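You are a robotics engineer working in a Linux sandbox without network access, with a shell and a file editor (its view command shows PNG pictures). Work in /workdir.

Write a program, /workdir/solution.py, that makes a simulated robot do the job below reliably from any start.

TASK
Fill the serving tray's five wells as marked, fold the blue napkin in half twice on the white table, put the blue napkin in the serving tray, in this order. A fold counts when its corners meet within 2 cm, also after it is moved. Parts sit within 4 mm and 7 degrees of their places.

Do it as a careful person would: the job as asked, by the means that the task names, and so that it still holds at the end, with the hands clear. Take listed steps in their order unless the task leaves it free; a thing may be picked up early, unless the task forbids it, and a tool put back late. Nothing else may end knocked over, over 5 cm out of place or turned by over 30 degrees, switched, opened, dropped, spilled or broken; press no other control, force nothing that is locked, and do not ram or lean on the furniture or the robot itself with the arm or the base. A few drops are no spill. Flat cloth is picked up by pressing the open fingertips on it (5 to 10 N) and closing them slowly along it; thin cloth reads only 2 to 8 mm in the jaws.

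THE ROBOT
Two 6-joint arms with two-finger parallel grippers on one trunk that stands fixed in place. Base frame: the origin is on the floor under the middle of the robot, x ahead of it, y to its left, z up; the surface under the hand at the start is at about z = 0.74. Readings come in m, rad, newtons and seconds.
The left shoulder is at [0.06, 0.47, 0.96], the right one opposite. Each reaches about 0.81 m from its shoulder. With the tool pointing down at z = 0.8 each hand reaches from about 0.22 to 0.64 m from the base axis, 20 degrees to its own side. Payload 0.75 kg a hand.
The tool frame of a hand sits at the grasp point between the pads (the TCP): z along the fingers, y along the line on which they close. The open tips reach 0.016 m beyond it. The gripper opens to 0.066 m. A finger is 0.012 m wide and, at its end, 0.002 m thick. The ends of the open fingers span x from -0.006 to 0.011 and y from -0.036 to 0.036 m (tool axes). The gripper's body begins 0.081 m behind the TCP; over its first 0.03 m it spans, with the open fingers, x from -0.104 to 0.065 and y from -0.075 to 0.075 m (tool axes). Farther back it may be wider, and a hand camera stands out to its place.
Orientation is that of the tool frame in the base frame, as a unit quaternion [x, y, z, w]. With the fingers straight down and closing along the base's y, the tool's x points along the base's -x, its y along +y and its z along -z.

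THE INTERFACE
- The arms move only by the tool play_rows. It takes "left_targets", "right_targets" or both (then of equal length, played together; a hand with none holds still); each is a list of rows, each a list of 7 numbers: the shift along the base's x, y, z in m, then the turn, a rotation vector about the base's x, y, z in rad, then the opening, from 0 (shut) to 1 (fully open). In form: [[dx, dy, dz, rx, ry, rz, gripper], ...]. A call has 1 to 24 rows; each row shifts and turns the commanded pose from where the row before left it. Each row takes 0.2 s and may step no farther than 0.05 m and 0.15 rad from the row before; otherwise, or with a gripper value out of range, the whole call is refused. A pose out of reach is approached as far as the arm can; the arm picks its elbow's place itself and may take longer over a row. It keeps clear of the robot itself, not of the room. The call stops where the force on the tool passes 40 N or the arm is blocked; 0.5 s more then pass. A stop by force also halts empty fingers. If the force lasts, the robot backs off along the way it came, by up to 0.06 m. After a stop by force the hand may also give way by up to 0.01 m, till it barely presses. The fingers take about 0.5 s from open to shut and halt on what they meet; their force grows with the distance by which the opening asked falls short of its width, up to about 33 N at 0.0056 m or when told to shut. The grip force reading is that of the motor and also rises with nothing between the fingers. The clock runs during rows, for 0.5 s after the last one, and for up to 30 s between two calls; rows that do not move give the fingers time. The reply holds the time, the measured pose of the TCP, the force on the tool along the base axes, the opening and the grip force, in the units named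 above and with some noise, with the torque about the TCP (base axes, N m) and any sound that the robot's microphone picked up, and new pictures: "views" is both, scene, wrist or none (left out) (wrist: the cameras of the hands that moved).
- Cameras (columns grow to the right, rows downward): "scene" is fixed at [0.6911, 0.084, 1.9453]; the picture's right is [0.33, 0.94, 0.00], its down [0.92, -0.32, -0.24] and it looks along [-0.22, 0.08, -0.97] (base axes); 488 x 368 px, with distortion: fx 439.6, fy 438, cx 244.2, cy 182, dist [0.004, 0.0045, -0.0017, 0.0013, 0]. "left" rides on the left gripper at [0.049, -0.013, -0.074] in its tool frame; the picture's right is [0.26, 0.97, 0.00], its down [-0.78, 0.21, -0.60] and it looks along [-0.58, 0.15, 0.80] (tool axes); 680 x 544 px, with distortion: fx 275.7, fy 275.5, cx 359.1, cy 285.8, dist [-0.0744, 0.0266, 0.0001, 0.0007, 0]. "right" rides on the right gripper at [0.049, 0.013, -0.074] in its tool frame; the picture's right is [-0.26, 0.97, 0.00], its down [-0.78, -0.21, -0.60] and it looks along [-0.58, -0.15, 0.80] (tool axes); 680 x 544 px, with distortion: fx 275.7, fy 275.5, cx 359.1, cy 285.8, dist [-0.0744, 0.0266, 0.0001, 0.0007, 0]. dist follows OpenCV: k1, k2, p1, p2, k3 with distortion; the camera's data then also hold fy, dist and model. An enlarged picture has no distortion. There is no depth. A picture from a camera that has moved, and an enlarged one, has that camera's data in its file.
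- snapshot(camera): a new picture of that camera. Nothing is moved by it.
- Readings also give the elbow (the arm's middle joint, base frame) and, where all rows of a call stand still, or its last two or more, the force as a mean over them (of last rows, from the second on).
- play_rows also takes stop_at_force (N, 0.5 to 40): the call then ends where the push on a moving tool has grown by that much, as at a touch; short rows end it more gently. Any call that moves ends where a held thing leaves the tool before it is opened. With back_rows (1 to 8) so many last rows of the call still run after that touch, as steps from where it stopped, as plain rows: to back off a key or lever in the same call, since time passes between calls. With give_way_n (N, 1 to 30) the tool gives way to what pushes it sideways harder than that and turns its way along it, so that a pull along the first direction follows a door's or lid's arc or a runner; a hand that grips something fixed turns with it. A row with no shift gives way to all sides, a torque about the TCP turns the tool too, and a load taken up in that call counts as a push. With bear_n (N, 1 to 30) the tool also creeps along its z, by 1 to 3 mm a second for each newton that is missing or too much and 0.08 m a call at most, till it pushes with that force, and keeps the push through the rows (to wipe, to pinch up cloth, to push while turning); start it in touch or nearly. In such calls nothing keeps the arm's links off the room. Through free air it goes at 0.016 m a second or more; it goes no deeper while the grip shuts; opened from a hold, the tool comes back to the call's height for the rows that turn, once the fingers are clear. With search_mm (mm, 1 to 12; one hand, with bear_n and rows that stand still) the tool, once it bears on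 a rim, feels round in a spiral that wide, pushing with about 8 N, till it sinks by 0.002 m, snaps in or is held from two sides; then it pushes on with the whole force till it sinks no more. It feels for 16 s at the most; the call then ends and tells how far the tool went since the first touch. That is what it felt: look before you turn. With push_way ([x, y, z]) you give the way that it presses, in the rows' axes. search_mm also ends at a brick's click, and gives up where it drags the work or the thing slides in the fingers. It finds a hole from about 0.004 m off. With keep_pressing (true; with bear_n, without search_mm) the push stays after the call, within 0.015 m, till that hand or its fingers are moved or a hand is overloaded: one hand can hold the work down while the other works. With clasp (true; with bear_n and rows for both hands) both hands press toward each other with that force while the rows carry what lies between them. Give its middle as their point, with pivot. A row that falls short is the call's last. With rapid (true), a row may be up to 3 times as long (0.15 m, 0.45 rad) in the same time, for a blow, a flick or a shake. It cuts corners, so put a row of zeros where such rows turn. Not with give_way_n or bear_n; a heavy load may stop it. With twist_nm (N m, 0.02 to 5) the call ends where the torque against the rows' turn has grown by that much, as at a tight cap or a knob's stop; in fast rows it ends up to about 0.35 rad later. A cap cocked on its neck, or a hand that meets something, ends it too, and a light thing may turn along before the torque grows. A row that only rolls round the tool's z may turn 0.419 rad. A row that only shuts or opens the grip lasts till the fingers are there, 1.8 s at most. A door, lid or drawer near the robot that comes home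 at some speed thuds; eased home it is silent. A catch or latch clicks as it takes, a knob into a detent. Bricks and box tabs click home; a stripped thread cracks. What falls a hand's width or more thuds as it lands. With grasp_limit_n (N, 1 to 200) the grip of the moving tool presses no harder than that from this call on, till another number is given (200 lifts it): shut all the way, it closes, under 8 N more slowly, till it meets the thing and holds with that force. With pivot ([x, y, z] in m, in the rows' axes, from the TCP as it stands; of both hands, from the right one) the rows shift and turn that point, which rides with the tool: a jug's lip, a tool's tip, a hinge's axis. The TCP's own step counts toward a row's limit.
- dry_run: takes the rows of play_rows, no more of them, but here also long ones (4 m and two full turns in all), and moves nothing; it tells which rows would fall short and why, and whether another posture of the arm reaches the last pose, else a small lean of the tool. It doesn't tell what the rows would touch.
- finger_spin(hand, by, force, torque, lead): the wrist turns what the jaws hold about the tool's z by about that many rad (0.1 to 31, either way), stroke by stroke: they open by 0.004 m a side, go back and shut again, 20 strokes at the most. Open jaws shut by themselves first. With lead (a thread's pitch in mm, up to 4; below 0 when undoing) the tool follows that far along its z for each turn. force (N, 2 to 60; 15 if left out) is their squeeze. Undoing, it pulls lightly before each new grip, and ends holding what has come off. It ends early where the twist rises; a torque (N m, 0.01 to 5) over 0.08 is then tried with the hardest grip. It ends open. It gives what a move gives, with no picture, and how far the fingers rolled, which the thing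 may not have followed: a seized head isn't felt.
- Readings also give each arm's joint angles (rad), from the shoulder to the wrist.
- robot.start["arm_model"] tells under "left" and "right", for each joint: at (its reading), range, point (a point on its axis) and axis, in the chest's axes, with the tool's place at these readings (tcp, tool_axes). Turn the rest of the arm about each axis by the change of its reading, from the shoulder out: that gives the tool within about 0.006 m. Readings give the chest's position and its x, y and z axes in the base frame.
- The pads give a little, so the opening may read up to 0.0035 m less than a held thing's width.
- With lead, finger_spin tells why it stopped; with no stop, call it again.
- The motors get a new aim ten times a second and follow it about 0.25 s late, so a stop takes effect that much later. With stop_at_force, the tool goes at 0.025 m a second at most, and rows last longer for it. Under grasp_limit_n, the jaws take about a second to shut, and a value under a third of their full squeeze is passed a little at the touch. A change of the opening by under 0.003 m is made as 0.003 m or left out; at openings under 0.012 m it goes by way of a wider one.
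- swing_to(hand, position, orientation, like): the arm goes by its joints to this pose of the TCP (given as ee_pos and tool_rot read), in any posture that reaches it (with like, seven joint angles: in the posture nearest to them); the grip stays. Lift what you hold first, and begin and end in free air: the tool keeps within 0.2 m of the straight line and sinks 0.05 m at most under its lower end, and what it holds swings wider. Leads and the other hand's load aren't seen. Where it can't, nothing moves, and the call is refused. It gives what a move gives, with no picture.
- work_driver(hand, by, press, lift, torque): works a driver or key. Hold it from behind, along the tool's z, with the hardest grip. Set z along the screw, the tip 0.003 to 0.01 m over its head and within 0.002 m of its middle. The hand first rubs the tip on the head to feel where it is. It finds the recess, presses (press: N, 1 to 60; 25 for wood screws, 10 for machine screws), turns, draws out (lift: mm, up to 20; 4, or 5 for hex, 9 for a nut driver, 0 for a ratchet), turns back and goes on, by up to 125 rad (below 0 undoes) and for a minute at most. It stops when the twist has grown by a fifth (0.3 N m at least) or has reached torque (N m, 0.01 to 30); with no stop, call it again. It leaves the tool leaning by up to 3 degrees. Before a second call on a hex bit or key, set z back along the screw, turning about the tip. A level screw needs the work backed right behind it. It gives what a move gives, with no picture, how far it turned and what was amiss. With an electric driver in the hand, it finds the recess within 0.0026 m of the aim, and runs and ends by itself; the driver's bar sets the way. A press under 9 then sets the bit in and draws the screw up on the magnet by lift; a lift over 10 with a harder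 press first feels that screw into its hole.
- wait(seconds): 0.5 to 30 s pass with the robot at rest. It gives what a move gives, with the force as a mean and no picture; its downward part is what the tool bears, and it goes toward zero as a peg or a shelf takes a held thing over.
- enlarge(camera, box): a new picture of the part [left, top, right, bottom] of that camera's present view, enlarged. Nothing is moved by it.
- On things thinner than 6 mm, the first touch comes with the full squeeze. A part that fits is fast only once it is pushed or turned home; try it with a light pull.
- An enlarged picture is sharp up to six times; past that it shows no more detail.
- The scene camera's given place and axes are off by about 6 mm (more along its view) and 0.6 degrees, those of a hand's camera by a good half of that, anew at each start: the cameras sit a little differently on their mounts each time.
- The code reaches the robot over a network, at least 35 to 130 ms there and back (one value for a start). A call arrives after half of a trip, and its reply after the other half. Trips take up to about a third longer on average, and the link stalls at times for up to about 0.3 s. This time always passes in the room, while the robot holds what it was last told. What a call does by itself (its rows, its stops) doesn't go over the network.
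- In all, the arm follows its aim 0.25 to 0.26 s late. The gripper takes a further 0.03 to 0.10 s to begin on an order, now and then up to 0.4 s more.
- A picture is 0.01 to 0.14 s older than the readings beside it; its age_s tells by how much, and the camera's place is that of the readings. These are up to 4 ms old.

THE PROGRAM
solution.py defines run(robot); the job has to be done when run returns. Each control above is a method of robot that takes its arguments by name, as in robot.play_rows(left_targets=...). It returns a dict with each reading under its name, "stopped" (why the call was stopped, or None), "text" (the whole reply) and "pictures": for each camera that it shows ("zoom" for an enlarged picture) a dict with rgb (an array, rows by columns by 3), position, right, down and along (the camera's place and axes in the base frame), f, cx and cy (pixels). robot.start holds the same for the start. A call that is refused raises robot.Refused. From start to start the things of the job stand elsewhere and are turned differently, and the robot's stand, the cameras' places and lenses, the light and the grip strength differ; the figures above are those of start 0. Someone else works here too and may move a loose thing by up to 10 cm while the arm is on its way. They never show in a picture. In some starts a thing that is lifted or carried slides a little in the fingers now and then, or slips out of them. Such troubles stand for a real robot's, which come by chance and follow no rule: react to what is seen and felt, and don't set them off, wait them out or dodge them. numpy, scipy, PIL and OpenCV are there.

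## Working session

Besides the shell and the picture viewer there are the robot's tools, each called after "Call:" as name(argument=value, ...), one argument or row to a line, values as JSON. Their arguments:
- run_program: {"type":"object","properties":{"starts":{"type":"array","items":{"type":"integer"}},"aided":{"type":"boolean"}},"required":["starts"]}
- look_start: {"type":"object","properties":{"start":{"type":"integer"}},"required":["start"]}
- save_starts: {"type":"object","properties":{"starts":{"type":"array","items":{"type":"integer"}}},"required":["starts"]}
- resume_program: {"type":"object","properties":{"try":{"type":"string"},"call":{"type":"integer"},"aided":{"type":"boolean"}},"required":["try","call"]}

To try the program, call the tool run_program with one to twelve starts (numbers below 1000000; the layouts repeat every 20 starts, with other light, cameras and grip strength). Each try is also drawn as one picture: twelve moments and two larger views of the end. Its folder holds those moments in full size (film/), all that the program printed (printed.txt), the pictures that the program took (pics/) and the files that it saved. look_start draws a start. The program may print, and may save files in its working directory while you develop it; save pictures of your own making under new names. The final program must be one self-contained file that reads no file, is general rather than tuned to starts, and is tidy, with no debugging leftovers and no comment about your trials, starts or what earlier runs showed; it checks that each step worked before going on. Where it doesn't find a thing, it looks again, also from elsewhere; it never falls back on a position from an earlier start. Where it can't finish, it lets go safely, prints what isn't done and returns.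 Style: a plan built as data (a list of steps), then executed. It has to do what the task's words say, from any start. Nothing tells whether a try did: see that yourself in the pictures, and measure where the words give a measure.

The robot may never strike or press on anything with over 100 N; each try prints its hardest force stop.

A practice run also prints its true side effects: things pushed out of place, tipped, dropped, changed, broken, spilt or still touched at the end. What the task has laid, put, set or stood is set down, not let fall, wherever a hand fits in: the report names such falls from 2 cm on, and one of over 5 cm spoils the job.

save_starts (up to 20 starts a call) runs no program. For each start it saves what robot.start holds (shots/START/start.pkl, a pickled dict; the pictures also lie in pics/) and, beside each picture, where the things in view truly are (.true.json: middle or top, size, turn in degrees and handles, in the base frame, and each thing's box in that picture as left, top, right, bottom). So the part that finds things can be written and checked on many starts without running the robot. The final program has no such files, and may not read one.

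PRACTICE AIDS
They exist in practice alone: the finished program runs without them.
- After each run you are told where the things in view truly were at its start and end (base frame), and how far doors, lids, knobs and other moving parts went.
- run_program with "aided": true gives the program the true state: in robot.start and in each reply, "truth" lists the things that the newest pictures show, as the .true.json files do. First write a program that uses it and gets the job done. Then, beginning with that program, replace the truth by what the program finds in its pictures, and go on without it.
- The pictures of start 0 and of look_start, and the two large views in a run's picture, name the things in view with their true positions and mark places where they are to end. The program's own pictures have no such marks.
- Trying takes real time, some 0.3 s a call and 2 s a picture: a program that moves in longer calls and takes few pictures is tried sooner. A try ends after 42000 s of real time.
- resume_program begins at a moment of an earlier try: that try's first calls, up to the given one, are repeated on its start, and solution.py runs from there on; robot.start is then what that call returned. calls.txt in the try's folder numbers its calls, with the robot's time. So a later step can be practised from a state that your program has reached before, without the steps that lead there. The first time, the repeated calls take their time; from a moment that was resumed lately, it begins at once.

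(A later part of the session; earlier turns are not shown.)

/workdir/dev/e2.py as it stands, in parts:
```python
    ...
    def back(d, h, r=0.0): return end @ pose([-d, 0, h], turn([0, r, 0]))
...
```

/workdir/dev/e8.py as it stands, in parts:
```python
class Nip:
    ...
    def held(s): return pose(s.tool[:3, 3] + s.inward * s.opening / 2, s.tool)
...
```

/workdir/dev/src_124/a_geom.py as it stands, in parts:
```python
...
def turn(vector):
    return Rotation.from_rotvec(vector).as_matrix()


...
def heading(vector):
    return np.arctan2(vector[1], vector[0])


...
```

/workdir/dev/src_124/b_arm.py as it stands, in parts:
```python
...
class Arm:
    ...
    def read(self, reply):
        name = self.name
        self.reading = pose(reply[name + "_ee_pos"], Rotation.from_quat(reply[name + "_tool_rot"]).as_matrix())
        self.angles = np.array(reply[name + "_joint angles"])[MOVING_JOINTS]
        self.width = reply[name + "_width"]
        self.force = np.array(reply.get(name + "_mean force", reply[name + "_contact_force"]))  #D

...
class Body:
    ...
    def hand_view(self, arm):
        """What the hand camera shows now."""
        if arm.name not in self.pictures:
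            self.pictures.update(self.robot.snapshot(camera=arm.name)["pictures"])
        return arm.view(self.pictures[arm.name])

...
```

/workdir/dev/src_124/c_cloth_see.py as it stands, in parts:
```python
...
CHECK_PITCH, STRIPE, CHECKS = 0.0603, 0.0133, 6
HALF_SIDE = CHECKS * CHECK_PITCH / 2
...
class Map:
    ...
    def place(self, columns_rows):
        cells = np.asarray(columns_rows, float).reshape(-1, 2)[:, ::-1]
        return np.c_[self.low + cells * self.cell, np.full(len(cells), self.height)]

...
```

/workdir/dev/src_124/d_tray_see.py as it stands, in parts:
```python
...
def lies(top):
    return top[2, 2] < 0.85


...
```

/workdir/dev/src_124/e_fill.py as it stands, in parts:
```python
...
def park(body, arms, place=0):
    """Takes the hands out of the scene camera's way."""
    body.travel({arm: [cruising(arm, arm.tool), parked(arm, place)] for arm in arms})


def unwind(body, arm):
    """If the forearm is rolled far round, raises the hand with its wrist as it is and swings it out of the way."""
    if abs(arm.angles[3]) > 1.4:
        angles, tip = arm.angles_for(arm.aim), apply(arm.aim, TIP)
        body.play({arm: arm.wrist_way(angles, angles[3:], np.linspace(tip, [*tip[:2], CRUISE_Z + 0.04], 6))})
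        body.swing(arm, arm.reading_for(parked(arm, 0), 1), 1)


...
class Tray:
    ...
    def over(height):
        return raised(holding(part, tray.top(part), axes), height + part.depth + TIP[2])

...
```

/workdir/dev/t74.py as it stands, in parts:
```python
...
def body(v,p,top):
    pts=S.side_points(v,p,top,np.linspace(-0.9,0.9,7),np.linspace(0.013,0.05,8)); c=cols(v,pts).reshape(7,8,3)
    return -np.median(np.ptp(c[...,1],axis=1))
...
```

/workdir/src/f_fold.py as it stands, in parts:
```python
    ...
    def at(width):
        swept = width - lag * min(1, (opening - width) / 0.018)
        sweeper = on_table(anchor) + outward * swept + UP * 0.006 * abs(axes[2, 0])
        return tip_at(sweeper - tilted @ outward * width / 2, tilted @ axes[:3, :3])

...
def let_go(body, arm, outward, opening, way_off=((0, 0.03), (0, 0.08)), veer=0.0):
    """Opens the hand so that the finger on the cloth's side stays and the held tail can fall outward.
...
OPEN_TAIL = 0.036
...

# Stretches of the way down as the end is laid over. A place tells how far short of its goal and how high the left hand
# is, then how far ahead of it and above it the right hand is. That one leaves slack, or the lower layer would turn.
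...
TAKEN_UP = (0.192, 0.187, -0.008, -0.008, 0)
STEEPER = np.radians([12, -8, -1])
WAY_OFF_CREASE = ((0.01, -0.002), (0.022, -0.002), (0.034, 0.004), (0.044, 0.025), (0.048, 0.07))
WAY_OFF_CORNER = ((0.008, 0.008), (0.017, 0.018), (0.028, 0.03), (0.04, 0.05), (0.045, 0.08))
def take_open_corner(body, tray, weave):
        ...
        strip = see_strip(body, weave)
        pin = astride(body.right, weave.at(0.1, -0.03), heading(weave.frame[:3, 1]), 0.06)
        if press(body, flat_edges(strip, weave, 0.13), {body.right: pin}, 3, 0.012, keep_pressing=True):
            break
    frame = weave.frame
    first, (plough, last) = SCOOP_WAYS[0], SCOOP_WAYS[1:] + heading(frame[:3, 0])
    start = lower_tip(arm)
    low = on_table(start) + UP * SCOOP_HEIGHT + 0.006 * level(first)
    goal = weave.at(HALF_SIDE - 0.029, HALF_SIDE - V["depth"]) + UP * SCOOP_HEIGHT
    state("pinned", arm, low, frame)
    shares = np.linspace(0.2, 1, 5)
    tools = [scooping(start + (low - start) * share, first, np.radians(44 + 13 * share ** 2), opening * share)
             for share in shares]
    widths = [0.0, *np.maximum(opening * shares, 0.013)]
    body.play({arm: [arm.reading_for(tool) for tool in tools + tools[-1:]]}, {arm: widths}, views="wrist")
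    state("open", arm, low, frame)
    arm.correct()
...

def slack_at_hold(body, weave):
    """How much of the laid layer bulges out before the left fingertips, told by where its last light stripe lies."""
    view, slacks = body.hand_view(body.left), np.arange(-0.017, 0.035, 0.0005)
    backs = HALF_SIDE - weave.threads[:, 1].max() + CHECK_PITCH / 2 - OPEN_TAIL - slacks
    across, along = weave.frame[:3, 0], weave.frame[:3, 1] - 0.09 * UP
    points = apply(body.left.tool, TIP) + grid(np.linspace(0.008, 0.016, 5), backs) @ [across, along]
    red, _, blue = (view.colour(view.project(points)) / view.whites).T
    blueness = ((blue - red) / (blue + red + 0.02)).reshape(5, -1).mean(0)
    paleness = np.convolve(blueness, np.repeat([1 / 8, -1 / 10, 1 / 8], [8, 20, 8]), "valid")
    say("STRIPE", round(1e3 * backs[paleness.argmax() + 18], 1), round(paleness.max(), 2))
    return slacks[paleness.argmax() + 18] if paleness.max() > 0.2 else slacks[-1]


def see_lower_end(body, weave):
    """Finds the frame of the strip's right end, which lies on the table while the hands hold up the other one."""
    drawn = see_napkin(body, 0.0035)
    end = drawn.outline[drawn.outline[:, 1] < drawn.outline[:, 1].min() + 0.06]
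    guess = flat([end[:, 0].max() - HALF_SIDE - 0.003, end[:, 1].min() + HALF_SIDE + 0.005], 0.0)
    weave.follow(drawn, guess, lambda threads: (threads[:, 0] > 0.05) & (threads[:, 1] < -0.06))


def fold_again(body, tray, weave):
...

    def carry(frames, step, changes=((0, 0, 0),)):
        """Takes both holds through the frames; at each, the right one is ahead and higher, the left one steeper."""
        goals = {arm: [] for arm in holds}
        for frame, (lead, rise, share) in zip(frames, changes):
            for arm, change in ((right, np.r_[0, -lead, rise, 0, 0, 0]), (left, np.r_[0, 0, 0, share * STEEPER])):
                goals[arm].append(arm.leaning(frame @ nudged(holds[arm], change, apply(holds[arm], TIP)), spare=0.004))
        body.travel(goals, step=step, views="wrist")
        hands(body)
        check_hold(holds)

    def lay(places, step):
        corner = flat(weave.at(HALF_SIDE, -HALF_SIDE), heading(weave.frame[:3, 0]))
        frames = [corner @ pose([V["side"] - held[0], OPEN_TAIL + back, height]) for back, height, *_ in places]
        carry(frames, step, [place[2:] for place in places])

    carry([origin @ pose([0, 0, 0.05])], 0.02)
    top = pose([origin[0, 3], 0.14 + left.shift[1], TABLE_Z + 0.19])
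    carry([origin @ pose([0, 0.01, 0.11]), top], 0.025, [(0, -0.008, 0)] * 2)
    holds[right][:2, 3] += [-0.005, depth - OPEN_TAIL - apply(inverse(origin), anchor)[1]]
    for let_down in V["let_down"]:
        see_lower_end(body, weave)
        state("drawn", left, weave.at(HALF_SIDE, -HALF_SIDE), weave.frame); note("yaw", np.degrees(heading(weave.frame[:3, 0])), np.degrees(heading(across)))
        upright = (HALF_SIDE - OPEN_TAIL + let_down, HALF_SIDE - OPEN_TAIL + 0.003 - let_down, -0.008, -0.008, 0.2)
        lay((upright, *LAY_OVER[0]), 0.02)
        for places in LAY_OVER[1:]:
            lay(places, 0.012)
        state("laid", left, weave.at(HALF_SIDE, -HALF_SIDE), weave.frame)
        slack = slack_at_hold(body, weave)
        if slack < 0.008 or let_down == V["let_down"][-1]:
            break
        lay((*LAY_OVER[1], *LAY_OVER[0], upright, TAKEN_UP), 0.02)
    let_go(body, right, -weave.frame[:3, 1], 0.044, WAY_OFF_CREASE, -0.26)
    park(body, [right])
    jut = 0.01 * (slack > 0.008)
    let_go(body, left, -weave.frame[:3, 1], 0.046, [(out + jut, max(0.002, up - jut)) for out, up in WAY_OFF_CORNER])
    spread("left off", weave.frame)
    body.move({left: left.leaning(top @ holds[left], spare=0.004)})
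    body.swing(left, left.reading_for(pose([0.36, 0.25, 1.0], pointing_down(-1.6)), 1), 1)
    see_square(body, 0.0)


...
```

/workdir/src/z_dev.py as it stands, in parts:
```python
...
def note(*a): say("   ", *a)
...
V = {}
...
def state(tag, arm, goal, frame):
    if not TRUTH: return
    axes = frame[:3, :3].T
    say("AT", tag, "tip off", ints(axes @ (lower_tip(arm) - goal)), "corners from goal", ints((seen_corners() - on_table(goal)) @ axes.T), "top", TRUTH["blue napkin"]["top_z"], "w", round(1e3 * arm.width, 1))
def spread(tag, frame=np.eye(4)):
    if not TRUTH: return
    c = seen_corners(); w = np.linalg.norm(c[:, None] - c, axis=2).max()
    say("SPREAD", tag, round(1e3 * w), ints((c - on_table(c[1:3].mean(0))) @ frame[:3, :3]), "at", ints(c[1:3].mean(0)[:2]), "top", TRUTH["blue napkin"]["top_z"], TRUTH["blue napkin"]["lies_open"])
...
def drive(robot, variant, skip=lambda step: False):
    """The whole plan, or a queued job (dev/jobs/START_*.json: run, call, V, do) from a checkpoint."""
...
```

View /workdir/dev/t.png

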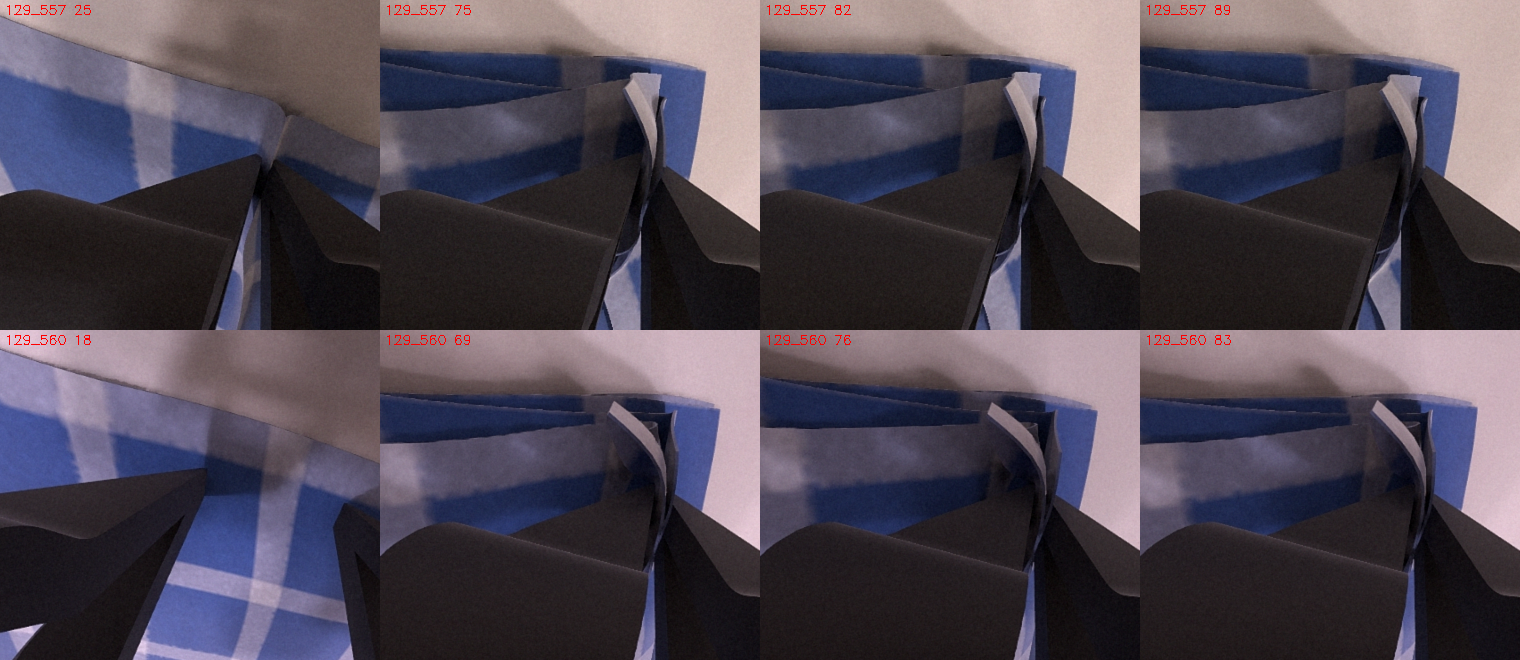

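```bash
cd /workdir; python3 - <<'EOF'
p='src/f_fold.py'; t=open(p).read()
a=t.index('# Stretches of the way down'); b=t.index('STEEPER = ')
t=t[:a]+'''# Places on the way as the end is laid over. A place tells how far short of its goal and how high the left hand is, then
# how far ahead of it and above it the right hand is. That one leaves slack, or the lower layer would turn. Last comes
# the share of STEEPER by which the left hand has turned, so that the held tail will fall off its finger.
# More than half of the strip lies on the table before the rest leans over, as a fold rolls forward but never back.
TAKEN_UP = (0.192, 0.187, -0.008, -0.008, 0)
LEANING_OVER = ((0.159, 0.134, -0.008, -0.008, 0.2), (0.054, 0.07, 0.003, 0.003, 0.8))
LAYING_DOWN = ((0.029, 0.046, 0.001, 0.008, 1), (0.004, 0.022, -0.001, 0.012, 1), (0.0, 0.014, -0.002, 0.014, 1))
'''+t[b:]
t=t.replace('''def slack_at_hold(body, weave):
    """How much of the laid layer bulges out before the left fingertips, told by where its last light stripe lies."""
    view, slacks = body.hand_view(body.left), np.arange(-0.017, 0.035, 0.0005)
    backs = HALF_SIDE - weave.threads[:, 1].max() + CHECK_PITCH / 2 - OPEN_TAIL - slacks''','''def spare_length(body, weave):
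    """How much of the laid layer juts out before the left fingertips, told by where its last light stripe lies."""
    view, spares = body.hand_view(body.left), np.arange(-0.017, 0.031, 0.0005)
    backs = HALF_SIDE - weave.threads[:, 1].max() + CHECK_PITCH / 2 - OPEN_TAIL - spares''')
t=t.replace("return slacks[paleness.argmax() + 18] if paleness.max() > 0.2 else slacks[-1]","return spares[18 + paleness.argmax()] if paleness.max() > 0.2 else spares[-18]")
t=t.replace('''    def carry(frames, step, changes=((0, 0, 0),)):
        """Takes both holds through the frames; at each, the right one is ahead and higher, the left one steeper."""''','''    def carry(frames, step, changes=((0, 0, 0),), short=0.0):
        """Takes both holds through the frames, the right one ahead and higher, the left one short and steeper."""''')
t=t.replace("(left, np.r_[0, 0, 0, share * STEEPER])):","(left, share * np.r_[0, short, 0, STEEPER])):")
t=t.replace("def lay(places, step):","def lay(places, step, short):").replace("[place[2:] for place in places])","[place[2:] for place in places], short)").replace('[V["side"] - held[0], OPEN','[-held[0], OPEN')
a=t.index('    for let_down in V['); b=t.index('    spread("left off"')
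t=t[:a]+'''    short = 0.0
    for left_over in range(4)[::-1]:
        see_lower_end(body, weave)
        state("drawn", left, weave.at(HALF_SIDE, -HALF_SIDE), weave.frame); note("yaw", np.degrees(heading(weave.frame[:3, 0])), np.degrees(heading(across)))
        lay(LEANING_OVER, 0.02, short)
        lay(LAYING_DOWN[:1], 0.012, short)
        lay(LAYING_DOWN[1:], 0.012, short)
        state("laid", left, weave.at(HALF_SIDE, -HALF_SIDE), weave.frame)
        spare = spare_length(body, weave)
        if abs(spare - short) < 0.0075 or not left_over:
            break
        lay((LAYING_DOWN[0], *LEANING_OVER[::-1], TAKEN_UP), 0.02, short)
        short = np.clip(spare, 0, 0.018) if left_over > 1 else 0.01
    let_go(body, right, -weave.frame[:3, 1], 0.044, WAY_OFF_CREASE, -0.26)
    park(body, [right])
    jut = 0.01 * (spare > 0.008)
    let_go(body, left, -weave.frame[:3, 1], 0.046, [(out + jut, max(0.002, up - jut)) for out, up in WAY_OFF_CORNER])
'''+t[b:]
t=t.replace('V["depth"]','0.023')
open(p,'w').write(t)
EOF
cat > dev/e39.py <<'EOF'
def trial(robot): drive(robot, lambda s: {}, lambda step: step.action in (fill_well, straighten))
EOF
echo '{}' > dev/V.json; grep -n "def park" -A22 src/e_fill.py; grep -n "def unwind" -A22 src/*.py; grep -n "def stand_down" -A25 src/*.py; grep -n "def cruising" -A8 src/*.py
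```

```text
41:def parked(arm, place):
42-    return pose(PARKS[arm.name][place], pointing_down(-0.3 * arm.hand))
43-
44-
45:def park(body, arms, place=0):
46-    """Takes the hands out of the scene camera's way."""
47-    body.travel({arm: [cruising(arm, arm.tool), parked(arm, place)] for arm in arms})
48-
49-
50-def unwind(body, arm):
51-    """If the forearm is rolled far round, raises the hand with its wrist as it is and swings it out of the way."""
52-    if abs(arm.angles[3]) > 1.4:
53-        angles, tip = arm.angles_for(arm.aim), apply(arm.aim, TIP)
54-        body.play({arm: arm.wrist_way(angles, angles[3:], np.linspace(tip, [*tip[:2], CRUISE_Z + 0.04], 6))})
55-        body.swing(arm, arm.reading_for(parked(arm, 0), 1), 1)
56-
57-
58-def stand_down(body):
59-    """Sets down what the hands hold, lets go, and takes them away."""
60-    holders = {arm: 0.0 for arm in body.arms.values() if arm.opening == 0 and arm.width > THINNEST_HOLD}
61-    for _ in range(3 if holders else 0):
62-        body.grip(holders, rows=24, bear_n=2, push_way=DOWN)
63-    for arm in holders:
64-        body.grip({arm: min(FULL_OPENING, arm.width + 0.02)}, rows=4)
65-        body.move({arm: raised(arm.tool, 0.1)}, step=0.02)
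66-
67-
src/e_fill.py:50:def unwind(body, arm):
src/e_fill.py-51-    """If the forearm is rolled far round, raises the hand with its wrist as it is and swings it out of the way."""
src/e_fill.py-52-    if abs(arm.angles[3]) > 1.4:
src/e_fill.py-53-        angles, tip = arm.angles_for(arm.aim), apply(arm.aim, TIP)
src/e_fill.py-54-        body.play({arm: arm.wrist_way(angles, angles[3:], np.linspace(tip, [*tip[:2], CRUISE_Z + 0.04], 6))})
src/e_fill.py-55-        body.swing(arm, arm.reading_for(parked(arm, 0), 1), 1)
src/e_fill.py-56-
src/e_fill.py-57-
src/e_fill.py-58-def stand_down(body):
src/e_fill.py-59-    """Sets down what the hands hold, lets go, and takes them away."""
src/e_fill.py-60-    holders = {arm: 0.0 for arm in body.arms.values() if arm.opening == 0 and arm.width > THINNEST_HOLD}
src/e_fill.py-61-    for _ in range(3 if holders else 0):
src/e_fill.py-62-        body.grip(holders, rows=24, bear_n=2, push_way=DOWN)
src/e_fill.py-63-    for arm in holders:
src/e_fill.py-64-        body.grip({arm: min(FULL_OPENING, arm.width + 0.02)}, rows=4)
src/e_fill.py-65-        body.move({arm: raised(arm.tool, 0.1)}, step=0.02)
src/e_fill.py-66-
src/e_fill.py-67-
src/e_fill.py-68-class Tray:
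src/e_fill.py-69-    """Where the tray stands and where the top of each part is; the parts' frames are kept in the tray's frame."""
src/e_fill.py-70-
src/e_fill.py-71-    def __init__(self):
src/e_fill.py-72-        self.frame, self.tops, self.seated, self.mistakes = np.eye(4), {}, set(), []
src/e_fill.py:58:def stand_down(body):
src/e_fill.py-59-    """Sets down what the hands hold, lets go, and takes them away."""
src/e_fill.py-60-    holders = {arm: 0.0 for arm in body.arms.values() if arm.opening == 0 and arm.width > THINNEST_HOLD}
src/e_fill.py-61-    for _ in range(3 if holders else 0):
src/e_fill.py-62-        body.grip(holders, rows=24, bear_n=2, push_way=DOWN)
src/e_fill.py-63-    for arm in holders:
src/e_fill.py-64-        body.grip({arm: min(FULL_OPENING, arm.width + 0.02)}, rows=4)
src/e_fill.py-65-        body.move({arm: raised(arm.tool, 0.1)}, step=0.02)
src/e_fill.py-66-
src/e_fill.py-67-
src/e_fill.py-68-class Tray:
src/e_fill.py-69-    """Where the tray stands and where the top of each part is; the parts' frames are kept in the tray's frame."""
src/e_fill.py-70-
src/e_fill.py-71-    def __init__(self):
src/e_fill.py-72-        self.frame, self.tops, self.seated, self.mistakes = np.eye(4), {}, set(), []
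src/e_fill.py-73-
src/e_fill.py-74-    def top(self, part):
src/e_fill.py-75-        return self.frame @ self.tops[part]
src/e_fill.py-76-
src/e_fill.py-77-    def seat(self, part):
src/e_fill.py-78-        """Where the part's top is when it stands in its well."""
src/e_fill.py-79-        return self.frame @ pose([part.well_x, WELL_Y, WELL_FLOOR + part.height])
src/e_fill.py-80-
src/e_fill.py-81-    def is_seated(self, view, part):
src/e_fill.py-82-        top, match = refine_top(view, part, self.seat(part), np.eye(6)[:2], 0.006)
src/e_fill.py-83-        note("seated?", part.name, round(match, 2), 1e3 * gap(self.seat(part), top)[:2])
src/e_fill.py:36:def cruising(arm, tool):
src/e_fill.py-37-    """This pose, raised if need be till the hand clears all that stands on the table."""
src/e_fill.py-38-    return arm.leaning(raised(tool, max(0.0, CRUISE_Z - tool[2, 3])), spare=0.008)
src/e_fill.py-39-
src/e_fill.py-40-
src/e_fill.py-41-def parked(arm, place):
src/e_fill.py-42-    return pose(PARKS[arm.name][place], pointing_down(-0.3 * arm.hand))
src/e_fill.py-43-
src/e_fill.py-44-
```

```bash
cd /workdir; python3 - <<'EOF'
p='src/e_fill.py'; t=open(p).read()
t=t.replace('def unwind(body, arm):','def unwind(body, arm, most=1.4):').replace('if abs(arm.angles[3]) > 1.4:\n        angles, tip','if abs(arm.angles[3]) > most:\n        angles, tip')
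open(p,'w').write(t)
p='src/f_fold.py'; t=open(p).read()
t=t.replace("WAY_OFF_CREASE, -0.26)\n    park(body, [right])","WAY_OFF_CREASE, -0.26)\n    unwind(body, right, 1.75)\n    park(body, [right])")
open(p,'w').write(t)
EOF
cat > dev/e39.py <<'EOF'
def trial(robot): drive(robot, lambda s: {}, lambda step: step.action in (fill_well, lay_in_tray, straighten, check_tray))
EOF
python3 dev/clean.py dev/solution_130.py; dev/build.sh dev/e39.py
```

```text
clean 2333 lines; longest 120 ; left over: []
built
```

Call:
run_program(
  starts=[557,560,554,574,562,552,550,551,555,558,559,565],
  aided=true,
)

```text
start 557: the program ran to its end; ended at 147 s after 74 calls; force stops 0; side effects: none; picture: runs/130_start557/film.png
truly, at the start (base frame, m): serving tray middle [0.561, 0.351, 0.756], turned 78.0 degrees; juice glass middle [0.588, 0.432, 0.786], turned 78.0 degrees; green dip pot middle [0.672, 0.369, 0.769], turned 78.0 degrees; yellow butter pot middle [0.652, 0.271, 0.767], turned 78.0 degrees; white salt shaker middle [0.552, 0.256, 0.773], turned 78.0 degrees; black pepper shaker middle [0.569, 0.339, 0.773], turned 78.0 degrees; blue napkin middle [0.495, -0.02, 0.74], its own corners [[0.311, 0.169, 0.741], [0.309, -0.194, 0.741], [0.67, -0.203, 0.741], [0.672, 0.161, 0.741]], 100% lying open; white table top [0.57, 0.13, 0.74], turned -90.0 degrees; serving tray top [0.602, 0.343, 0.746], turned 78.0 degrees
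truly, at the end (base frame, m): serving tray middle [0.561, 0.351, 0.756], turned 78.0 degrees; juice glass middle [0.588, 0.432, 0.786], turned 78.0 degrees; green dip pot middle [0.672, 0.369, 0.769], turned 78.0 degrees; yellow butter pot middle [0.652, 0.271, 0.767], turned 78.0 degrees; white salt shaker middle [0.552, 0.256, 0.773], turned 78.0 degrees; black pepper shaker middle [0.569, 0.339, 0.773], turned 78.0 degrees; blue napkin middle [0.465, -0.003, 0.744], its own corners [[0.569, -0.075, 0.742], [0.563, -0.069, 0.741], [0.562, -0.074, 0.741], [0.558, -0.077, 0.742]], 27% lying open; white table top [0.57, 0.13, 0.74], turned -90.0 degrees; serving tray top [0.602, 0.343, 0.746], turned 78.0 degrees; yellow screw cap middle [0.33, -0.493, 0.757], turned 0.0 degrees; blue screw cap middle [0.33, -0.558, 0.757], turned 0.0 degrees; red screw cap middle [0.33, -0.428, 0.757], turned 0.0 degrees; green screw cap middle [0.33, -0.623, 0.757], turned 0.0 degrees; white dripper middle [0.405, -0.501, 0.76], turned 0.0 degrees; white dripper middle [0.405, -0.549, 0.76], turned 0.0 degrees; dripper stand middle [0.405, -0.525, 0.748], turned -90.0 degrees

start 560: the program ran to its end; ended at 144 s after 66 calls; force stops 0; side effects: none; picture: runs/130_start560/film.png
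truly, at the start (base frame, m): serving tray middle [0.568, 0.34, 0.756], turned 86.0 degrees; juice glass middle [0.585, 0.424, 0.786], turned 86.0 degrees; green dip pot middle [0.676, 0.372, 0.769], turned 86.0 degrees; yellow butter pot middle [0.668, 0.272, 0.767], turned 86.0 degrees; white salt shaker middle [0.571, 0.245, 0.773], turned 86.0 degrees; black pepper shaker middle [0.578, 0.329, 0.773], turned 86.0 degrees; blue napkin middle [0.445, -0.02, 0.74], its own corners [[0.261, 0.169, 0.741], [0.259, -0.194, 0.741], [0.62, -0.203, 0.741], [0.622, 0.161, 0.741]], 100% lying open; white table top [0.52, 0.13, 0.74], turned -90.0 degrees; serving tray top [0.61, 0.337, 0.746], turned 86.0 degrees
truly, at the end (base frame, m): serving tray middle [0.568, 0.34, 0.756], turned 86.0 degrees; juice glass middle [0.585, 0.424, 0.786], turned 86.0 degrees; green dip pot middle [0.676, 0.372, 0.769], turned 86.0 degrees; yellow butter pot middle [0.668, 0.272, 0.767], turned 86.0 degrees; white salt shaker middle [0.571, 0.245, 0.773], turned 86.0 degrees; black pepper shaker middle [0.578, 0.329, 0.773], turned 86.0 degrees; blue napkin middle [0.46, -0.009, 0.744], its own corners [[0.567, -0.077, 0.742], [0.559, -0.077, 0.741], [0.558, -0.08, 0.741], [0.557, -0.079, 0.742]], 27% lying open; white table top [0.52, 0.13, 0.74], turned -90.0 degrees; serving tray top [0.61, 0.337, 0.746], turned 86.0 degrees; yellow screw cap middle [0.28, -0.493, 0.757], turned 0.0 degrees; blue screw cap middle [0.28, -0.558, 0.757], turned 0.0 degrees; red screw cap middle [0.28, -0.428, 0.757], turned 0.0 degrees; white dripper middle [0.355, -0.501, 0.76], turned 0.0 degrees; white dripper middle [0.355, -0.549, 0.76], turned 0.0 degrees; white dripper middle [0.355, -0.453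, 0.76], turned 0.0 degrees; green screw cap middle [0.28, -0.623, 0.757], turned 0.0 degrees

start 554: the program ran to its end; ended at 124 s after 63 calls; force stops 0; side effects: none; picture: runs/130_start554/film.png
truly, at the start (base frame, m): serving tray middle [0.528, 0.38, 0.756], turned -174.0 degrees; juice glass middle [0.442, 0.38, 0.786], turned -174.0 degrees; green dip pot middle [0.476, 0.48, 0.769], turned -174.0 degrees; yellow butter pot middle [0.576, 0.491, 0.767], turned -174.0 degrees; white salt shaker middle [0.621, 0.4, 0.773], turned -174.0 degrees; black pepper shaker middle [0.537, 0.391, 0.773], turned -174.0 degrees; blue napkin middle [0.434, -0.046, 0.74], its own corners [[0.232, 0.123, 0.741], [0.268, -0.239, 0.741], [0.627, -0.209, 0.741], [0.59, 0.152, 0.741]], 100% lying open; white table top [0.52, 0.13, 0.74], turned -90.0 degrees; serving tray top [0.523, 0.421, 0.746], turned -174.0 degrees
truly, at the end (base frame, m): serving tray middle [0.528, 0.38, 0.756], turned -174.0 degrees; juice glass middle [0.442, 0.38, 0.786], turned -174.0 degrees; green dip pot middle [0.476, 0.48, 0.769], turned -174.0 degrees; yellow butter pot middle [0.576, 0.491, 0.767], turned -174.0 degrees; white salt shaker middle [0.621, 0.4, 0.773], turned -174.0 degrees; black pepper shaker middle [0.537, 0.391, 0.773], turned -174.0 degrees; blue napkin middle [0.448, -0.011, 0.744], its own corners [[0.556, -0.076, 0.742], [0.551, -0.075, 0.741], [0.549, -0.08, 0.741], [0.546, -0.077, 0.742]], 27% lying open; white table top [0.52, 0.13, 0.74], turned -90.0 degrees; serving tray top [0.523, 0.421, 0.746], turned -174.0 degrees; yellow screw cap middle [0.28, -0.493, 0.757], turned 0.0 degrees; blue screw cap middle [0.28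, -0.558, 0.757], turned 0.0 degrees; red screw cap middle [0.28, -0.428, 0.757], turned 0.0 degrees; white dripper middle [0.355, -0.501, 0.76], turned 0.0 degrees; white dripper middle [0.355, -0.549, 0.76], turned 0.0 degrees; green screw cap middle [0.28, -0.623, 0.757], turned 0.0 degrees; white dripper middle [0.355, -0.453, 0.76], turned 0.0 degrees

start 574: the program ran to its end; ended at 78 s after 38 calls; force stops 0; side effects: none; picture: runs/130_start574/film.png
truly, at the start (base frame, m): serving tray middle [0.528, 0.38, 0.756], turned -174.0 degrees; juice glass middle [0.442, 0.38, 0.786], turned -174.0 degrees; green dip pot middle [0.476, 0.48, 0.769], turned -174.0 degrees; yellow butter pot middle [0.576, 0.491, 0.767], turned -174.0 degrees; white salt shaker middle [0.621, 0.4, 0.773], turned -174.0 degrees; black pepper shaker middle [0.537, 0.391, 0.773], turned -174.0 degrees; blue napkin middle [0.434, -0.046, 0.74], its own corners [[0.232, 0.123, 0.741], [0.268, -0.239, 0.741], [0.627, -0.209, 0.741], [0.59, 0.152, 0.741]], 100% lying open; white table top [0.52, 0.13, 0.74], turned -90.0 degrees; serving tray top [0.523, 0.421, 0.746], turned -174.0 degrees
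truly, at the end (base frame, m): serving tray middle [0.528, 0.38, 0.756], turned -174.0 degrees; juice glass middle [0.442, 0.38, 0.786], turned -174.0 degrees; green dip pot middle [0.476, 0.48, 0.769], turned -174.0 degrees; yellow butter pot middle [0.576, 0.491, 0.767], turned -174.0 degrees; white salt shaker middle [0.621, 0.4, 0.773], turned -174.0 degrees; black pepper shaker middle [0.537, 0.391, 0.773], turned -174.0 degrees; blue napkin middle [0.456, -0.137, 0.743], its own corners [[0.602, -0.027, 0.741], [0.513, -0.299, 0.741], [0.511, -0.304, 0.741], [0.593, -0.028, 0.742]], 47% lying open; white table top [0.52, 0.13, 0.74], turned -90.0 degrees; serving tray top [0.523, 0.421, 0.746], turned -174.0 degrees; white dripper middle [0.355, -0.453, 0.76], turned 0.0 degrees; red screw cap middle [0.28, -0.428, 0.757], turned 0.0 degrees; white dripper middle [0.355, -0.501, 0.76], turned 0.0 degrees; yellow screw cap middle [0.28, -0.493, 0.757], turned 0.0 degrees; sauce caddy middle [0.475, -0.535, 0.758], turned -90.0 degrees; dripper stand middle [0.355, -0.525, 0.748], turned -90.0 degrees; white dripper middle [0.355, -0.549, 0.76], turned 0.0 degrees

start 562: the program ran to its end; ended at 142 s after 75 calls; force stops 0; side effects: none; picture: runs/130_start562/film.png
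truly, at the start (base frame, m): serving tray middle [0.565, 0.343, 0.756], turned -88.0 degrees; juice glass middle [0.557, 0.258, 0.786], turned -88.0 degrees; green dip pot middle [0.461, 0.3, 0.769], turned -88.0 degrees; yellow butter pot middle [0.458, 0.4, 0.767], turned -88.0 degrees; white salt shaker middle [0.552, 0.438, 0.773], turned -88.0 degrees; black pepper shaker middle [0.554, 0.353, 0.773], turned -88.0 degrees; blue napkin middle [0.442, -0.074, 0.74], its own corners [[0.27, 0.125, 0.741], [0.247, -0.237, 0.741], [0.606, -0.266, 0.741], [0.628, 0.096, 0.741]], 100% lying open; white table top [0.52, 0.13, 0.74], turned -90.0 degrees; serving tray top [0.523, 0.342, 0.746], turned -88.0 degrees
truly, at the end (base frame, m): serving tray middle [0.565, 0.343, 0.756], turned -88.0 degrees; juice glass middle [0.557, 0.258, 0.786], turned -88.0 degrees; green dip pot middle [0.461, 0.3, 0.769], turned -88.0 degrees; yellow butter pot middle [0.458, 0.4, 0.767], turned -88.0 degrees; white salt shaker middle [0.552, 0.438, 0.773], turned -88.0 degrees; black pepper shaker middle [0.554, 0.353, 0.773], turned -88.0 degrees; blue napkin middle [0.469, -0.025, 0.744], its own corners [[0.579, -0.093, 0.748], [0.57, -0.08, 0.741], [0.57, -0.083, 0.741], [0.57, -0.098, 0.741]], 26% lying open; white table top [0.52, 0.13, 0.74], turned -90.0 degrees; serving tray top [0.523, 0.342, 0.746], turned -88.0 degrees; yellow screw cap middle [0.28, -0.493, 0.757], turned 0.0 degrees; blue screw cap middle [0.28, -0.558, 0.757], turned 0.0 degrees; red screw cap middle [0.28, -0.428, 0.757], turned 0.0 degrees; white dripper middle [0.355, -0.501, 0.76], turned 0.0 degrees; white dripper middle [0.355, -0.549, 0.76], turned 0.0 degrees; green screw cap middle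 [0.28, -0.623, 0.757], turned 0.0 degrees; white dripper middle [0.355, -0.453, 0.76], turned 0.0 degrees

start 552: the program ran to its end; ended at 145 s after 75 calls; force stops 0; side effects: none; picture: runs/130_start552/film.png
truly, at the start (base frame, m): serving tray middle [0.477, 0.351, 0.756], turned -92.0 degrees; juice glass middle [0.464, 0.266, 0.786], turned -92.0 degrees; green dip pot middle [0.37, 0.315, 0.769], turned -92.0 degrees; yellow butter pot middle [0.374, 0.415, 0.767], turned -92.0 degrees; white salt shaker middle [0.47, 0.446, 0.773], turned -92.0 degrees; black pepper shaker middle [0.467, 0.361, 0.773], turned -92.0 degrees; blue napkin middle [0.453, -0.127, 0.74], its own corners [[0.232, 0.016, 0.741], [0.311, -0.338, 0.741], [0.664, -0.266, 0.741], [0.585, 0.088, 0.741]], 100% lying open; white table top [0.52, 0.08, 0.74], turned -90.0 degrees; serving tray top [0.435, 0.353, 0.746], turned -92.0 degrees
truly, at the end (base frame, m): serving tray middle [0.477, 0.351, 0.756], turned -92.0 degrees; juice glass middle [0.464, 0.266, 0.786], turned -92.0 degrees; green dip pot middle [0.37, 0.315, 0.769], turned -92.0 degrees; yellow butter pot middle [0.374, 0.415, 0.767], turned -92.0 degrees; white salt shaker middle [0.47, 0.446, 0.773], turned -92.0 degrees; black pepper shaker middle [0.467, 0.361, 0.773], turned -92.0 degrees; blue napkin middle [0.449, -0.023, 0.744], its own corners [[0.558, -0.095, 0.741], [0.548, -0.082, 0.741], [0.548, -0.084, 0.741], [0.547, -0.099, 0.741]], 26% lying open; white table top [0.52, 0.08, 0.74], turned -90.0 degrees; serving tray top [0.435, 0.353, 0.746], turned -92.0 degrees; yellow screw cap middle [0.28, -0.543, 0.757], turned 0.0 degrees; red screw cap middle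 [0.28, -0.478, 0.757], turned 0.0 degrees; blue screw cap middle [0.28, -0.608, 0.757], turned 0.0 degrees; white dripper middle [0.355, -0.503, 0.76], turned 0.0 degrees; white dripper middle [0.355, -0.551, 0.76], turned 0.0 degrees; white dripper middle [0.355, -0.599, 0.76], turned 0.0 degrees; dripper stand middle [0.355, -0.575, 0.748], turned -90.0 degrees

start 550: the program ran to its end; ended at 130 s after 66 calls; force stops 0; side effects: none; picture: runs/130_start550/film.png
truly, at the start (base frame, m): serving tray middle [0.608, 0.373, 0.756], turned -12.0 degrees; juice glass middle [0.69, 0.347, 0.786], turned -12.0 degrees; green dip pot middle [0.627, 0.263, 0.769], turned -12.0 degrees; yellow butter pot middle [0.529, 0.283, 0.767], turned -12.0 degrees; white salt shaker middle [0.513, 0.383, 0.773], turned -12.0 degrees; black pepper shaker middle [0.597, 0.366, 0.773], turned -12.0 degrees; blue napkin middle [0.506, -0.069, 0.74], its own corners [[0.336, 0.132, 0.741], [0.309, -0.229, 0.741], [0.667, -0.263, 0.741], [0.695, 0.099, 0.741]], 100% lying open; white table top [0.57, 0.13, 0.74], turned -90.0 degrees; serving tray top [0.6, 0.333, 0.746], turned -12.0 degrees
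truly, at the end (base frame, m): serving tray middle [0.608, 0.373, 0.756], turned -12.0 degrees; juice glass middle [0.69, 0.347, 0.786], turned -12.0 degrees; green dip pot middle [0.627, 0.263, 0.769], turned -12.0 degrees; yellow butter pot middle [0.529, 0.283, 0.767], turned -12.0 degrees; white salt shaker middle [0.513, 0.383, 0.773], turned -12.0 degrees; black pepper shaker middle [0.597, 0.366, 0.773], turned -12.0 degrees; blue napkin middle [0.452, -0.011, 0.744], its own corners [[0.556, -0.078, 0.741], [0.55, -0.083, 0.741], [0.549, -0.086, 0.741], [0.544, -0.081, 0.742]], 27% lying open; white table top [0.57, 0.13, 0.74], turned -90.0 degrees; serving tray top [0.6, 0.333, 0.746], turned -12.0 degrees; yellow screw cap middle [0.33, -0.493, 0.757], turned 0.0 degrees; blue screw cap middle [0.33, -0.558, 0.757], turned 0.0 degrees; red screw cap middle [0.33, -0.428, 0.757], turned 0.0 degrees; green screw cap middle [0.33, -0.623, 0.757], turned 0.0 degrees; white dripper middle [0.405, -0.549, 0.76], turned 0.0 degrees; white dripper middle [0.405, -0.453, 0.76], turned 0.0 degrees; dripper stand middle [0.405, -0.525, 0.748], turned -90.0 degrees

start 551: the program ran to its end; ended at 157 s after 81 calls; force stops 0; side effects: none; picture: runs/130_start551/film.png
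truly, at the start (base frame, m): serving tray middle [0.527, 0.384, 0.756], turned 85.0 degrees; juice glass middle [0.544, 0.468, 0.786], turned 85.0 degrees; green dip pot middle [0.635, 0.415, 0.769], turned 85.0 degrees; yellow butter pot middle [0.627, 0.316, 0.767], turned 85.0 degrees; white salt shaker middle [0.529, 0.289, 0.773], turned 85.0 degrees; black pepper shaker middle [0.536, 0.373, 0.773], turned 85.0 degrees; blue napkin middle [0.467, -0.003, 0.74], its own corners [[0.259, 0.158, 0.741], [0.308, -0.202, 0.741], [0.665, -0.159, 0.741], [0.616, 0.201, 0.741]], 100% lying open; white table top [0.52, 0.18, 0.74], turned -90.0 degrees; serving tray top [0.569, 0.381, 0.746], turned 85.0 degrees
truly, at the end (base frame, m): serving tray middle [0.527, 0.384, 0.756], turned 85.0 degrees; juice glass middle [0.544, 0.468, 0.786], turned 85.0 degrees; green dip pot middle [0.635, 0.415, 0.769], turned 85.0 degrees; yellow butter pot middle [0.627, 0.316, 0.767], turned 85.0 degrees; white salt shaker middle [0.529, 0.289, 0.773], turned 85.0 degrees; black pepper shaker middle [0.536, 0.373, 0.773], turned 85.0 degrees; blue napkin middle [0.464, -0.014, 0.744], its own corners [[0.564, -0.089, 0.741], [0.562, -0.073, 0.741], [0.562, -0.077, 0.741], [0.561, -0.089, 0.741]], 26% lying open; white table top [0.52, 0.18, 0.74], turned -90.0 degrees; serving tray top [0.569, 0.381, 0.746], turned 85.0 degrees; blue screw cap middle [0.28, -0.508, 0.757], turned 0.0 degrees; yellow screw cap middle [0.28, -0.443, 0.757], turned 0.0 degrees; green screw cap middle [0.28, -0.573, 0.757], turned 0.0 degrees; white dripper middle [0.355, -0.499, 0.76], turned 0.0 degrees; white dripper middle [0.355, -0.547, 0.76], turned 0.0 degrees; white dripper middle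 [0.355, -0.451, 0.76], turned 0.0 degrees; red screw cap middle [0.28, -0.378, 0.757], turned 0.0 degrees

start 555: the program ran to its end; ended at 126 s after 63 calls; force stops 0; side effects: none; picture: runs/130_start555/film.png
truly, at the start (base frame, m): serving tray middle [0.538, 0.354, 0.756], turned 87.0 degrees; juice glass middle [0.553, 0.438, 0.786], turned 87.0 degrees; green dip pot middle [0.645, 0.388, 0.769], turned 87.0 degrees; yellow butter pot middle [0.639, 0.288, 0.767], turned 87.0 degrees; white salt shaker middle [0.543, 0.258, 0.773], turned 87.0 degrees; black pepper shaker middle [0.547, 0.343, 0.773], turned 87.0 degrees; blue napkin middle [0.495, -0.02, 0.74], its own corners [[0.311, 0.169, 0.741], [0.309, -0.194, 0.741], [0.67, -0.203, 0.741], [0.672, 0.161, 0.741]], 100% lying open; white table top [0.57, 0.13, 0.74], turned -90.0 degrees; serving tray top [0.579, 0.351, 0.746], turned 87.0 degrees; red screw cap middle [0.33, -0.428, 0.757], turned 0.0 degrees
truly, at the end (base frame, m): serving tray middle [0.538, 0.354, 0.756], turned 87.0 degrees; juice glass middle [0.553, 0.438, 0.786], turned 87.0 degrees; green dip pot middle [0.645, 0.388, 0.769], turned 87.0 degrees; yellow butter pot middle [0.639, 0.288, 0.767], turned 87.0 degrees; white salt shaker middle [0.543, 0.258, 0.773], turned 87.0 degrees; black pepper shaker middle [0.547, 0.343, 0.773], turned 87.0 degrees; blue napkin middle [0.47, -0.003, 0.744], its own corners [[0.57, -0.079, 0.741], [0.565, -0.077, 0.741], [0.564, -0.081, 0.741], [0.559, -0.082, 0.742]], 27% lying open; white table top [0.57, 0.13, 0.74], turned -90.0 degrees; serving tray top [0.579, 0.351, 0.746], turned 87.0 degrees; yellow screw cap middle [0.33, -0.493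, 0.757], turned 0.0 degrees; red screw cap middle [0.33, -0.428, 0.757], turned 0.0 degrees; blue screw cap middle [0.33, -0.558, 0.757], turned 0.0 degrees; green screw cap middle [0.33, -0.623, 0.757], turned 0.0 degrees; white dripper middle [0.405, -0.501, 0.76], turned 0.0 degrees; white dripper middle [0.405, -0.453, 0.76], turned 0.0 degrees; white dripper middle [0.405, -0.549, 0.76], turned 0.0 degrees

start 558: the program ran to its end; ended at 128 s after 63 calls; force stops 0; side effects: none; picture: runs/130_start558/film.png
truly, at the start (base frame, m): serving tray middle [0.462, 0.382, 0.756], turned -13.0 degrees; juice glass middle [0.543, 0.354, 0.786], turned -13.0 degrees; green dip pot middle [0.478, 0.271, 0.769], turned -13.0 degrees; yellow butter pot middle [0.381, 0.293, 0.767], turned -13.0 degrees; white salt shaker middle [0.367, 0.393, 0.773], turned -13.0 degrees; black pepper shaker middle [0.45, 0.374, 0.773], turned -13.0 degrees; blue napkin middle [0.491, -0.081, 0.74], its own corners [[0.293, 0.093, 0.741], [0.32, -0.269, 0.741], [0.679, -0.249, 0.741], [0.652, 0.113, 0.741]], 100% lying open; white table top [0.57, 0.13, 0.74], turned -90.0 degrees; serving tray top [0.453, 0.342, 0.746], turned -13.0 degrees
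truly, at the end (base frame, m): serving tray middle [0.462, 0.382, 0.756], turned -13.0 degrees; juice glass middle [0.543, 0.354, 0.786], turned -13.0 degrees; green dip pot middle [0.478, 0.271, 0.769], turned -13.0 degrees; yellow butter pot middle [0.381, 0.293, 0.767], turned -13.0 degrees; white salt shaker middle [0.367, 0.393, 0.773], turned -13.0 degrees; black pepper shaker middle [0.45, 0.374, 0.773], turned -13.0 degrees; blue napkin middle [0.458, -0.001, 0.744], its own corners [[0.56, -0.077, 0.741], [0.551, -0.075, 0.741], [0.55, -0.078, 0.741], [0.549, -0.079, 0.742]], 27% lying open; white table top [0.57, 0.13, 0.74], turned -90.0 degrees; serving tray top [0.453, 0.342, 0.746], turned -13.0 degrees; yellow screw cap middle [0.33, -0.493, 0.757], turned 0.0 degrees; blue screw cap middle [0.33, -0.558, 0.757], turned 0.0 degrees; red screw cap middle [0.33, -0.428, 0.757], turned 0.0 degrees; green screw cap middle [0.33, -0.623, 0.757], turned 0.0 degrees; white dripper middle [0.405, -0.501, 0.76], turned 0.0 degrees; white dripper middle [0.405, -0.453, 0.76], turned 0.0 degrees; white dripper middle [0.405, -0.549, 0.76], turned 0.0 degrees

start 559: the program ran to its end; ended at 141 s after 69 calls; force stops 0; side effects: none; picture: runs/130_start559/film.png
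truly, at the start (base frame, m): serving tray middle [0.567, 0.369, 0.756], turned 71.0 degrees; juice glass middle [0.604, 0.446, 0.786], turned 71.0 degrees; green dip pot middle [0.679, 0.372, 0.769], turned 71.0 degrees; yellow butter pot middle [0.646, 0.278, 0.767], turned 71.0 degrees; white salt shaker middle [0.545, 0.276, 0.773], turned 71.0 degrees; black pepper shaker middle [0.573, 0.356, 0.773], turned 71.0 degrees; blue napkin middle [0.527, -0.059, 0.74], its own corners [[0.355, 0.141, 0.741], [0.331, -0.221, 0.741], [0.69, -0.252, 0.741], [0.714, 0.11, 0.741]], 100% lying open; white table top [0.57, 0.13, 0.74], turned -90.0 degrees; serving tray top [0.606, 0.356, 0.746], turned 71.0 degrees
truly, at the end (base frame, m): serving tray middle [0.567, 0.369, 0.756], turned 71.0 degrees; juice glass middle [0.604, 0.446, 0.786], turned 71.0 degrees; green dip pot middle [0.679, 0.372, 0.769], turned 71.0 degrees; yellow butter pot middle [0.646, 0.278, 0.767], turned 71.0 degrees; white salt shaker middle [0.545, 0.276, 0.773], turned 71.0 degrees; black pepper shaker middle [0.573, 0.356, 0.773], turned 71.0 degrees; blue napkin middle [0.468, -0.007, 0.744], its own corners [[0.567, -0.08, 0.743], [0.563, -0.078, 0.741], [0.564, -0.083, 0.741], [0.562, -0.083, 0.743]], 27% lying open; white table top [0.57, 0.13, 0.74], turned -90.0 degrees; serving tray top [0.606, 0.356, 0.746], turned 71.0 degrees; yellow screw cap middle [0.33, -0.493, 0.757], turned 0.0 degrees; blue screw cap middle [0.33, -0.558, 0.757], turned 0.0 degrees; red screw cap middle [0.33, -0.428, 0.757], turned 0.0 degrees; green screw cap middle [0.33, -0.623, 0.757], turned 0.0 degrees; white dripper middle [0.405, -0.501, 0.76], turned 0.0 degrees; white dripper middle [0.405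, -0.549, 0.76], turned 0.0 degrees; dripper stand middle [0.405, -0.525, 0.748], turned -90.0 degrees

start 565: the program ran to its end; ended at 133 s after 69 calls; force stops 0; side effects: none; picture: runs/130_start565/film.png
truly, at the start (base frame, m): serving tray middle [0.476, 0.392, 0.756], turned 81.0 degrees; juice glass middle [0.499, 0.475, 0.786], turned 81.0 degrees; green dip pot middle [0.586, 0.416, 0.769], turned 81.0 degrees; yellow butter pot middle [0.57, 0.317, 0.767], turned 81.0 degrees; white salt shaker middle [0.471, 0.297, 0.773], turned 81.0 degrees; black pepper shaker middle [0.484, 0.381, 0.773], turned 81.0 degrees; blue napkin middle [0.479, -0.053, 0.74], its own corners [[0.296, 0.136, 0.741], [0.293, -0.227, 0.741], [0.653, -0.236, 0.741], [0.656, 0.127, 0.741]], 100% lying open; white table top [0.57, 0.13, 0.74], turned -90.0 degrees; serving tray top [0.517, 0.386, 0.746], turned 81.0 degrees
truly, at the end (base frame, m): serving tray middle [0.476, 0.392, 0.756], turned 81.0 degrees; juice glass middle [0.499, 0.475, 0.786], turned 81.0 degrees; green dip pot middle [0.586, 0.416, 0.769], turned 81.0 degrees; yellow butter pot middle [0.57, 0.317, 0.767], turned 81.0 degrees; white salt shaker middle [0.471, 0.297, 0.773], turned 81.0 degrees; black pepper shaker middle [0.484, 0.381, 0.773], turned 81.0 degrees; blue napkin middle [0.459, -0.026, 0.744], its own corners [[0.565, -0.097, 0.747], [0.556, -0.088, 0.741], [0.556, -0.09, 0.742], [0.555, -0.105, 0.741]], 26% lying open; white table top [0.57, 0.13, 0.74], turned -90.0 degrees; serving tray top [0.517, 0.386, 0.746], turned 81.0 degrees; yellow screw cap middle [0.33, -0.493, 0.757], turned 0.0 degrees; blue screw cap middle [0.33, -0.558,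 0.757], turned 0.0 degrees; red screw cap middle [0.33, -0.428, 0.757], turned 0.0 degrees; green screw cap middle [0.33, -0.623, 0.757], turned 0.0 degrees; white dripper middle [0.405, -0.549, 0.76], turned 0.0 degrees; dripper stand middle [0.405, -0.525, 0.748], turned -90.0 degrees; white dripper middle [0.405, -0.597, 0.76], turned 0.0 degrees
```

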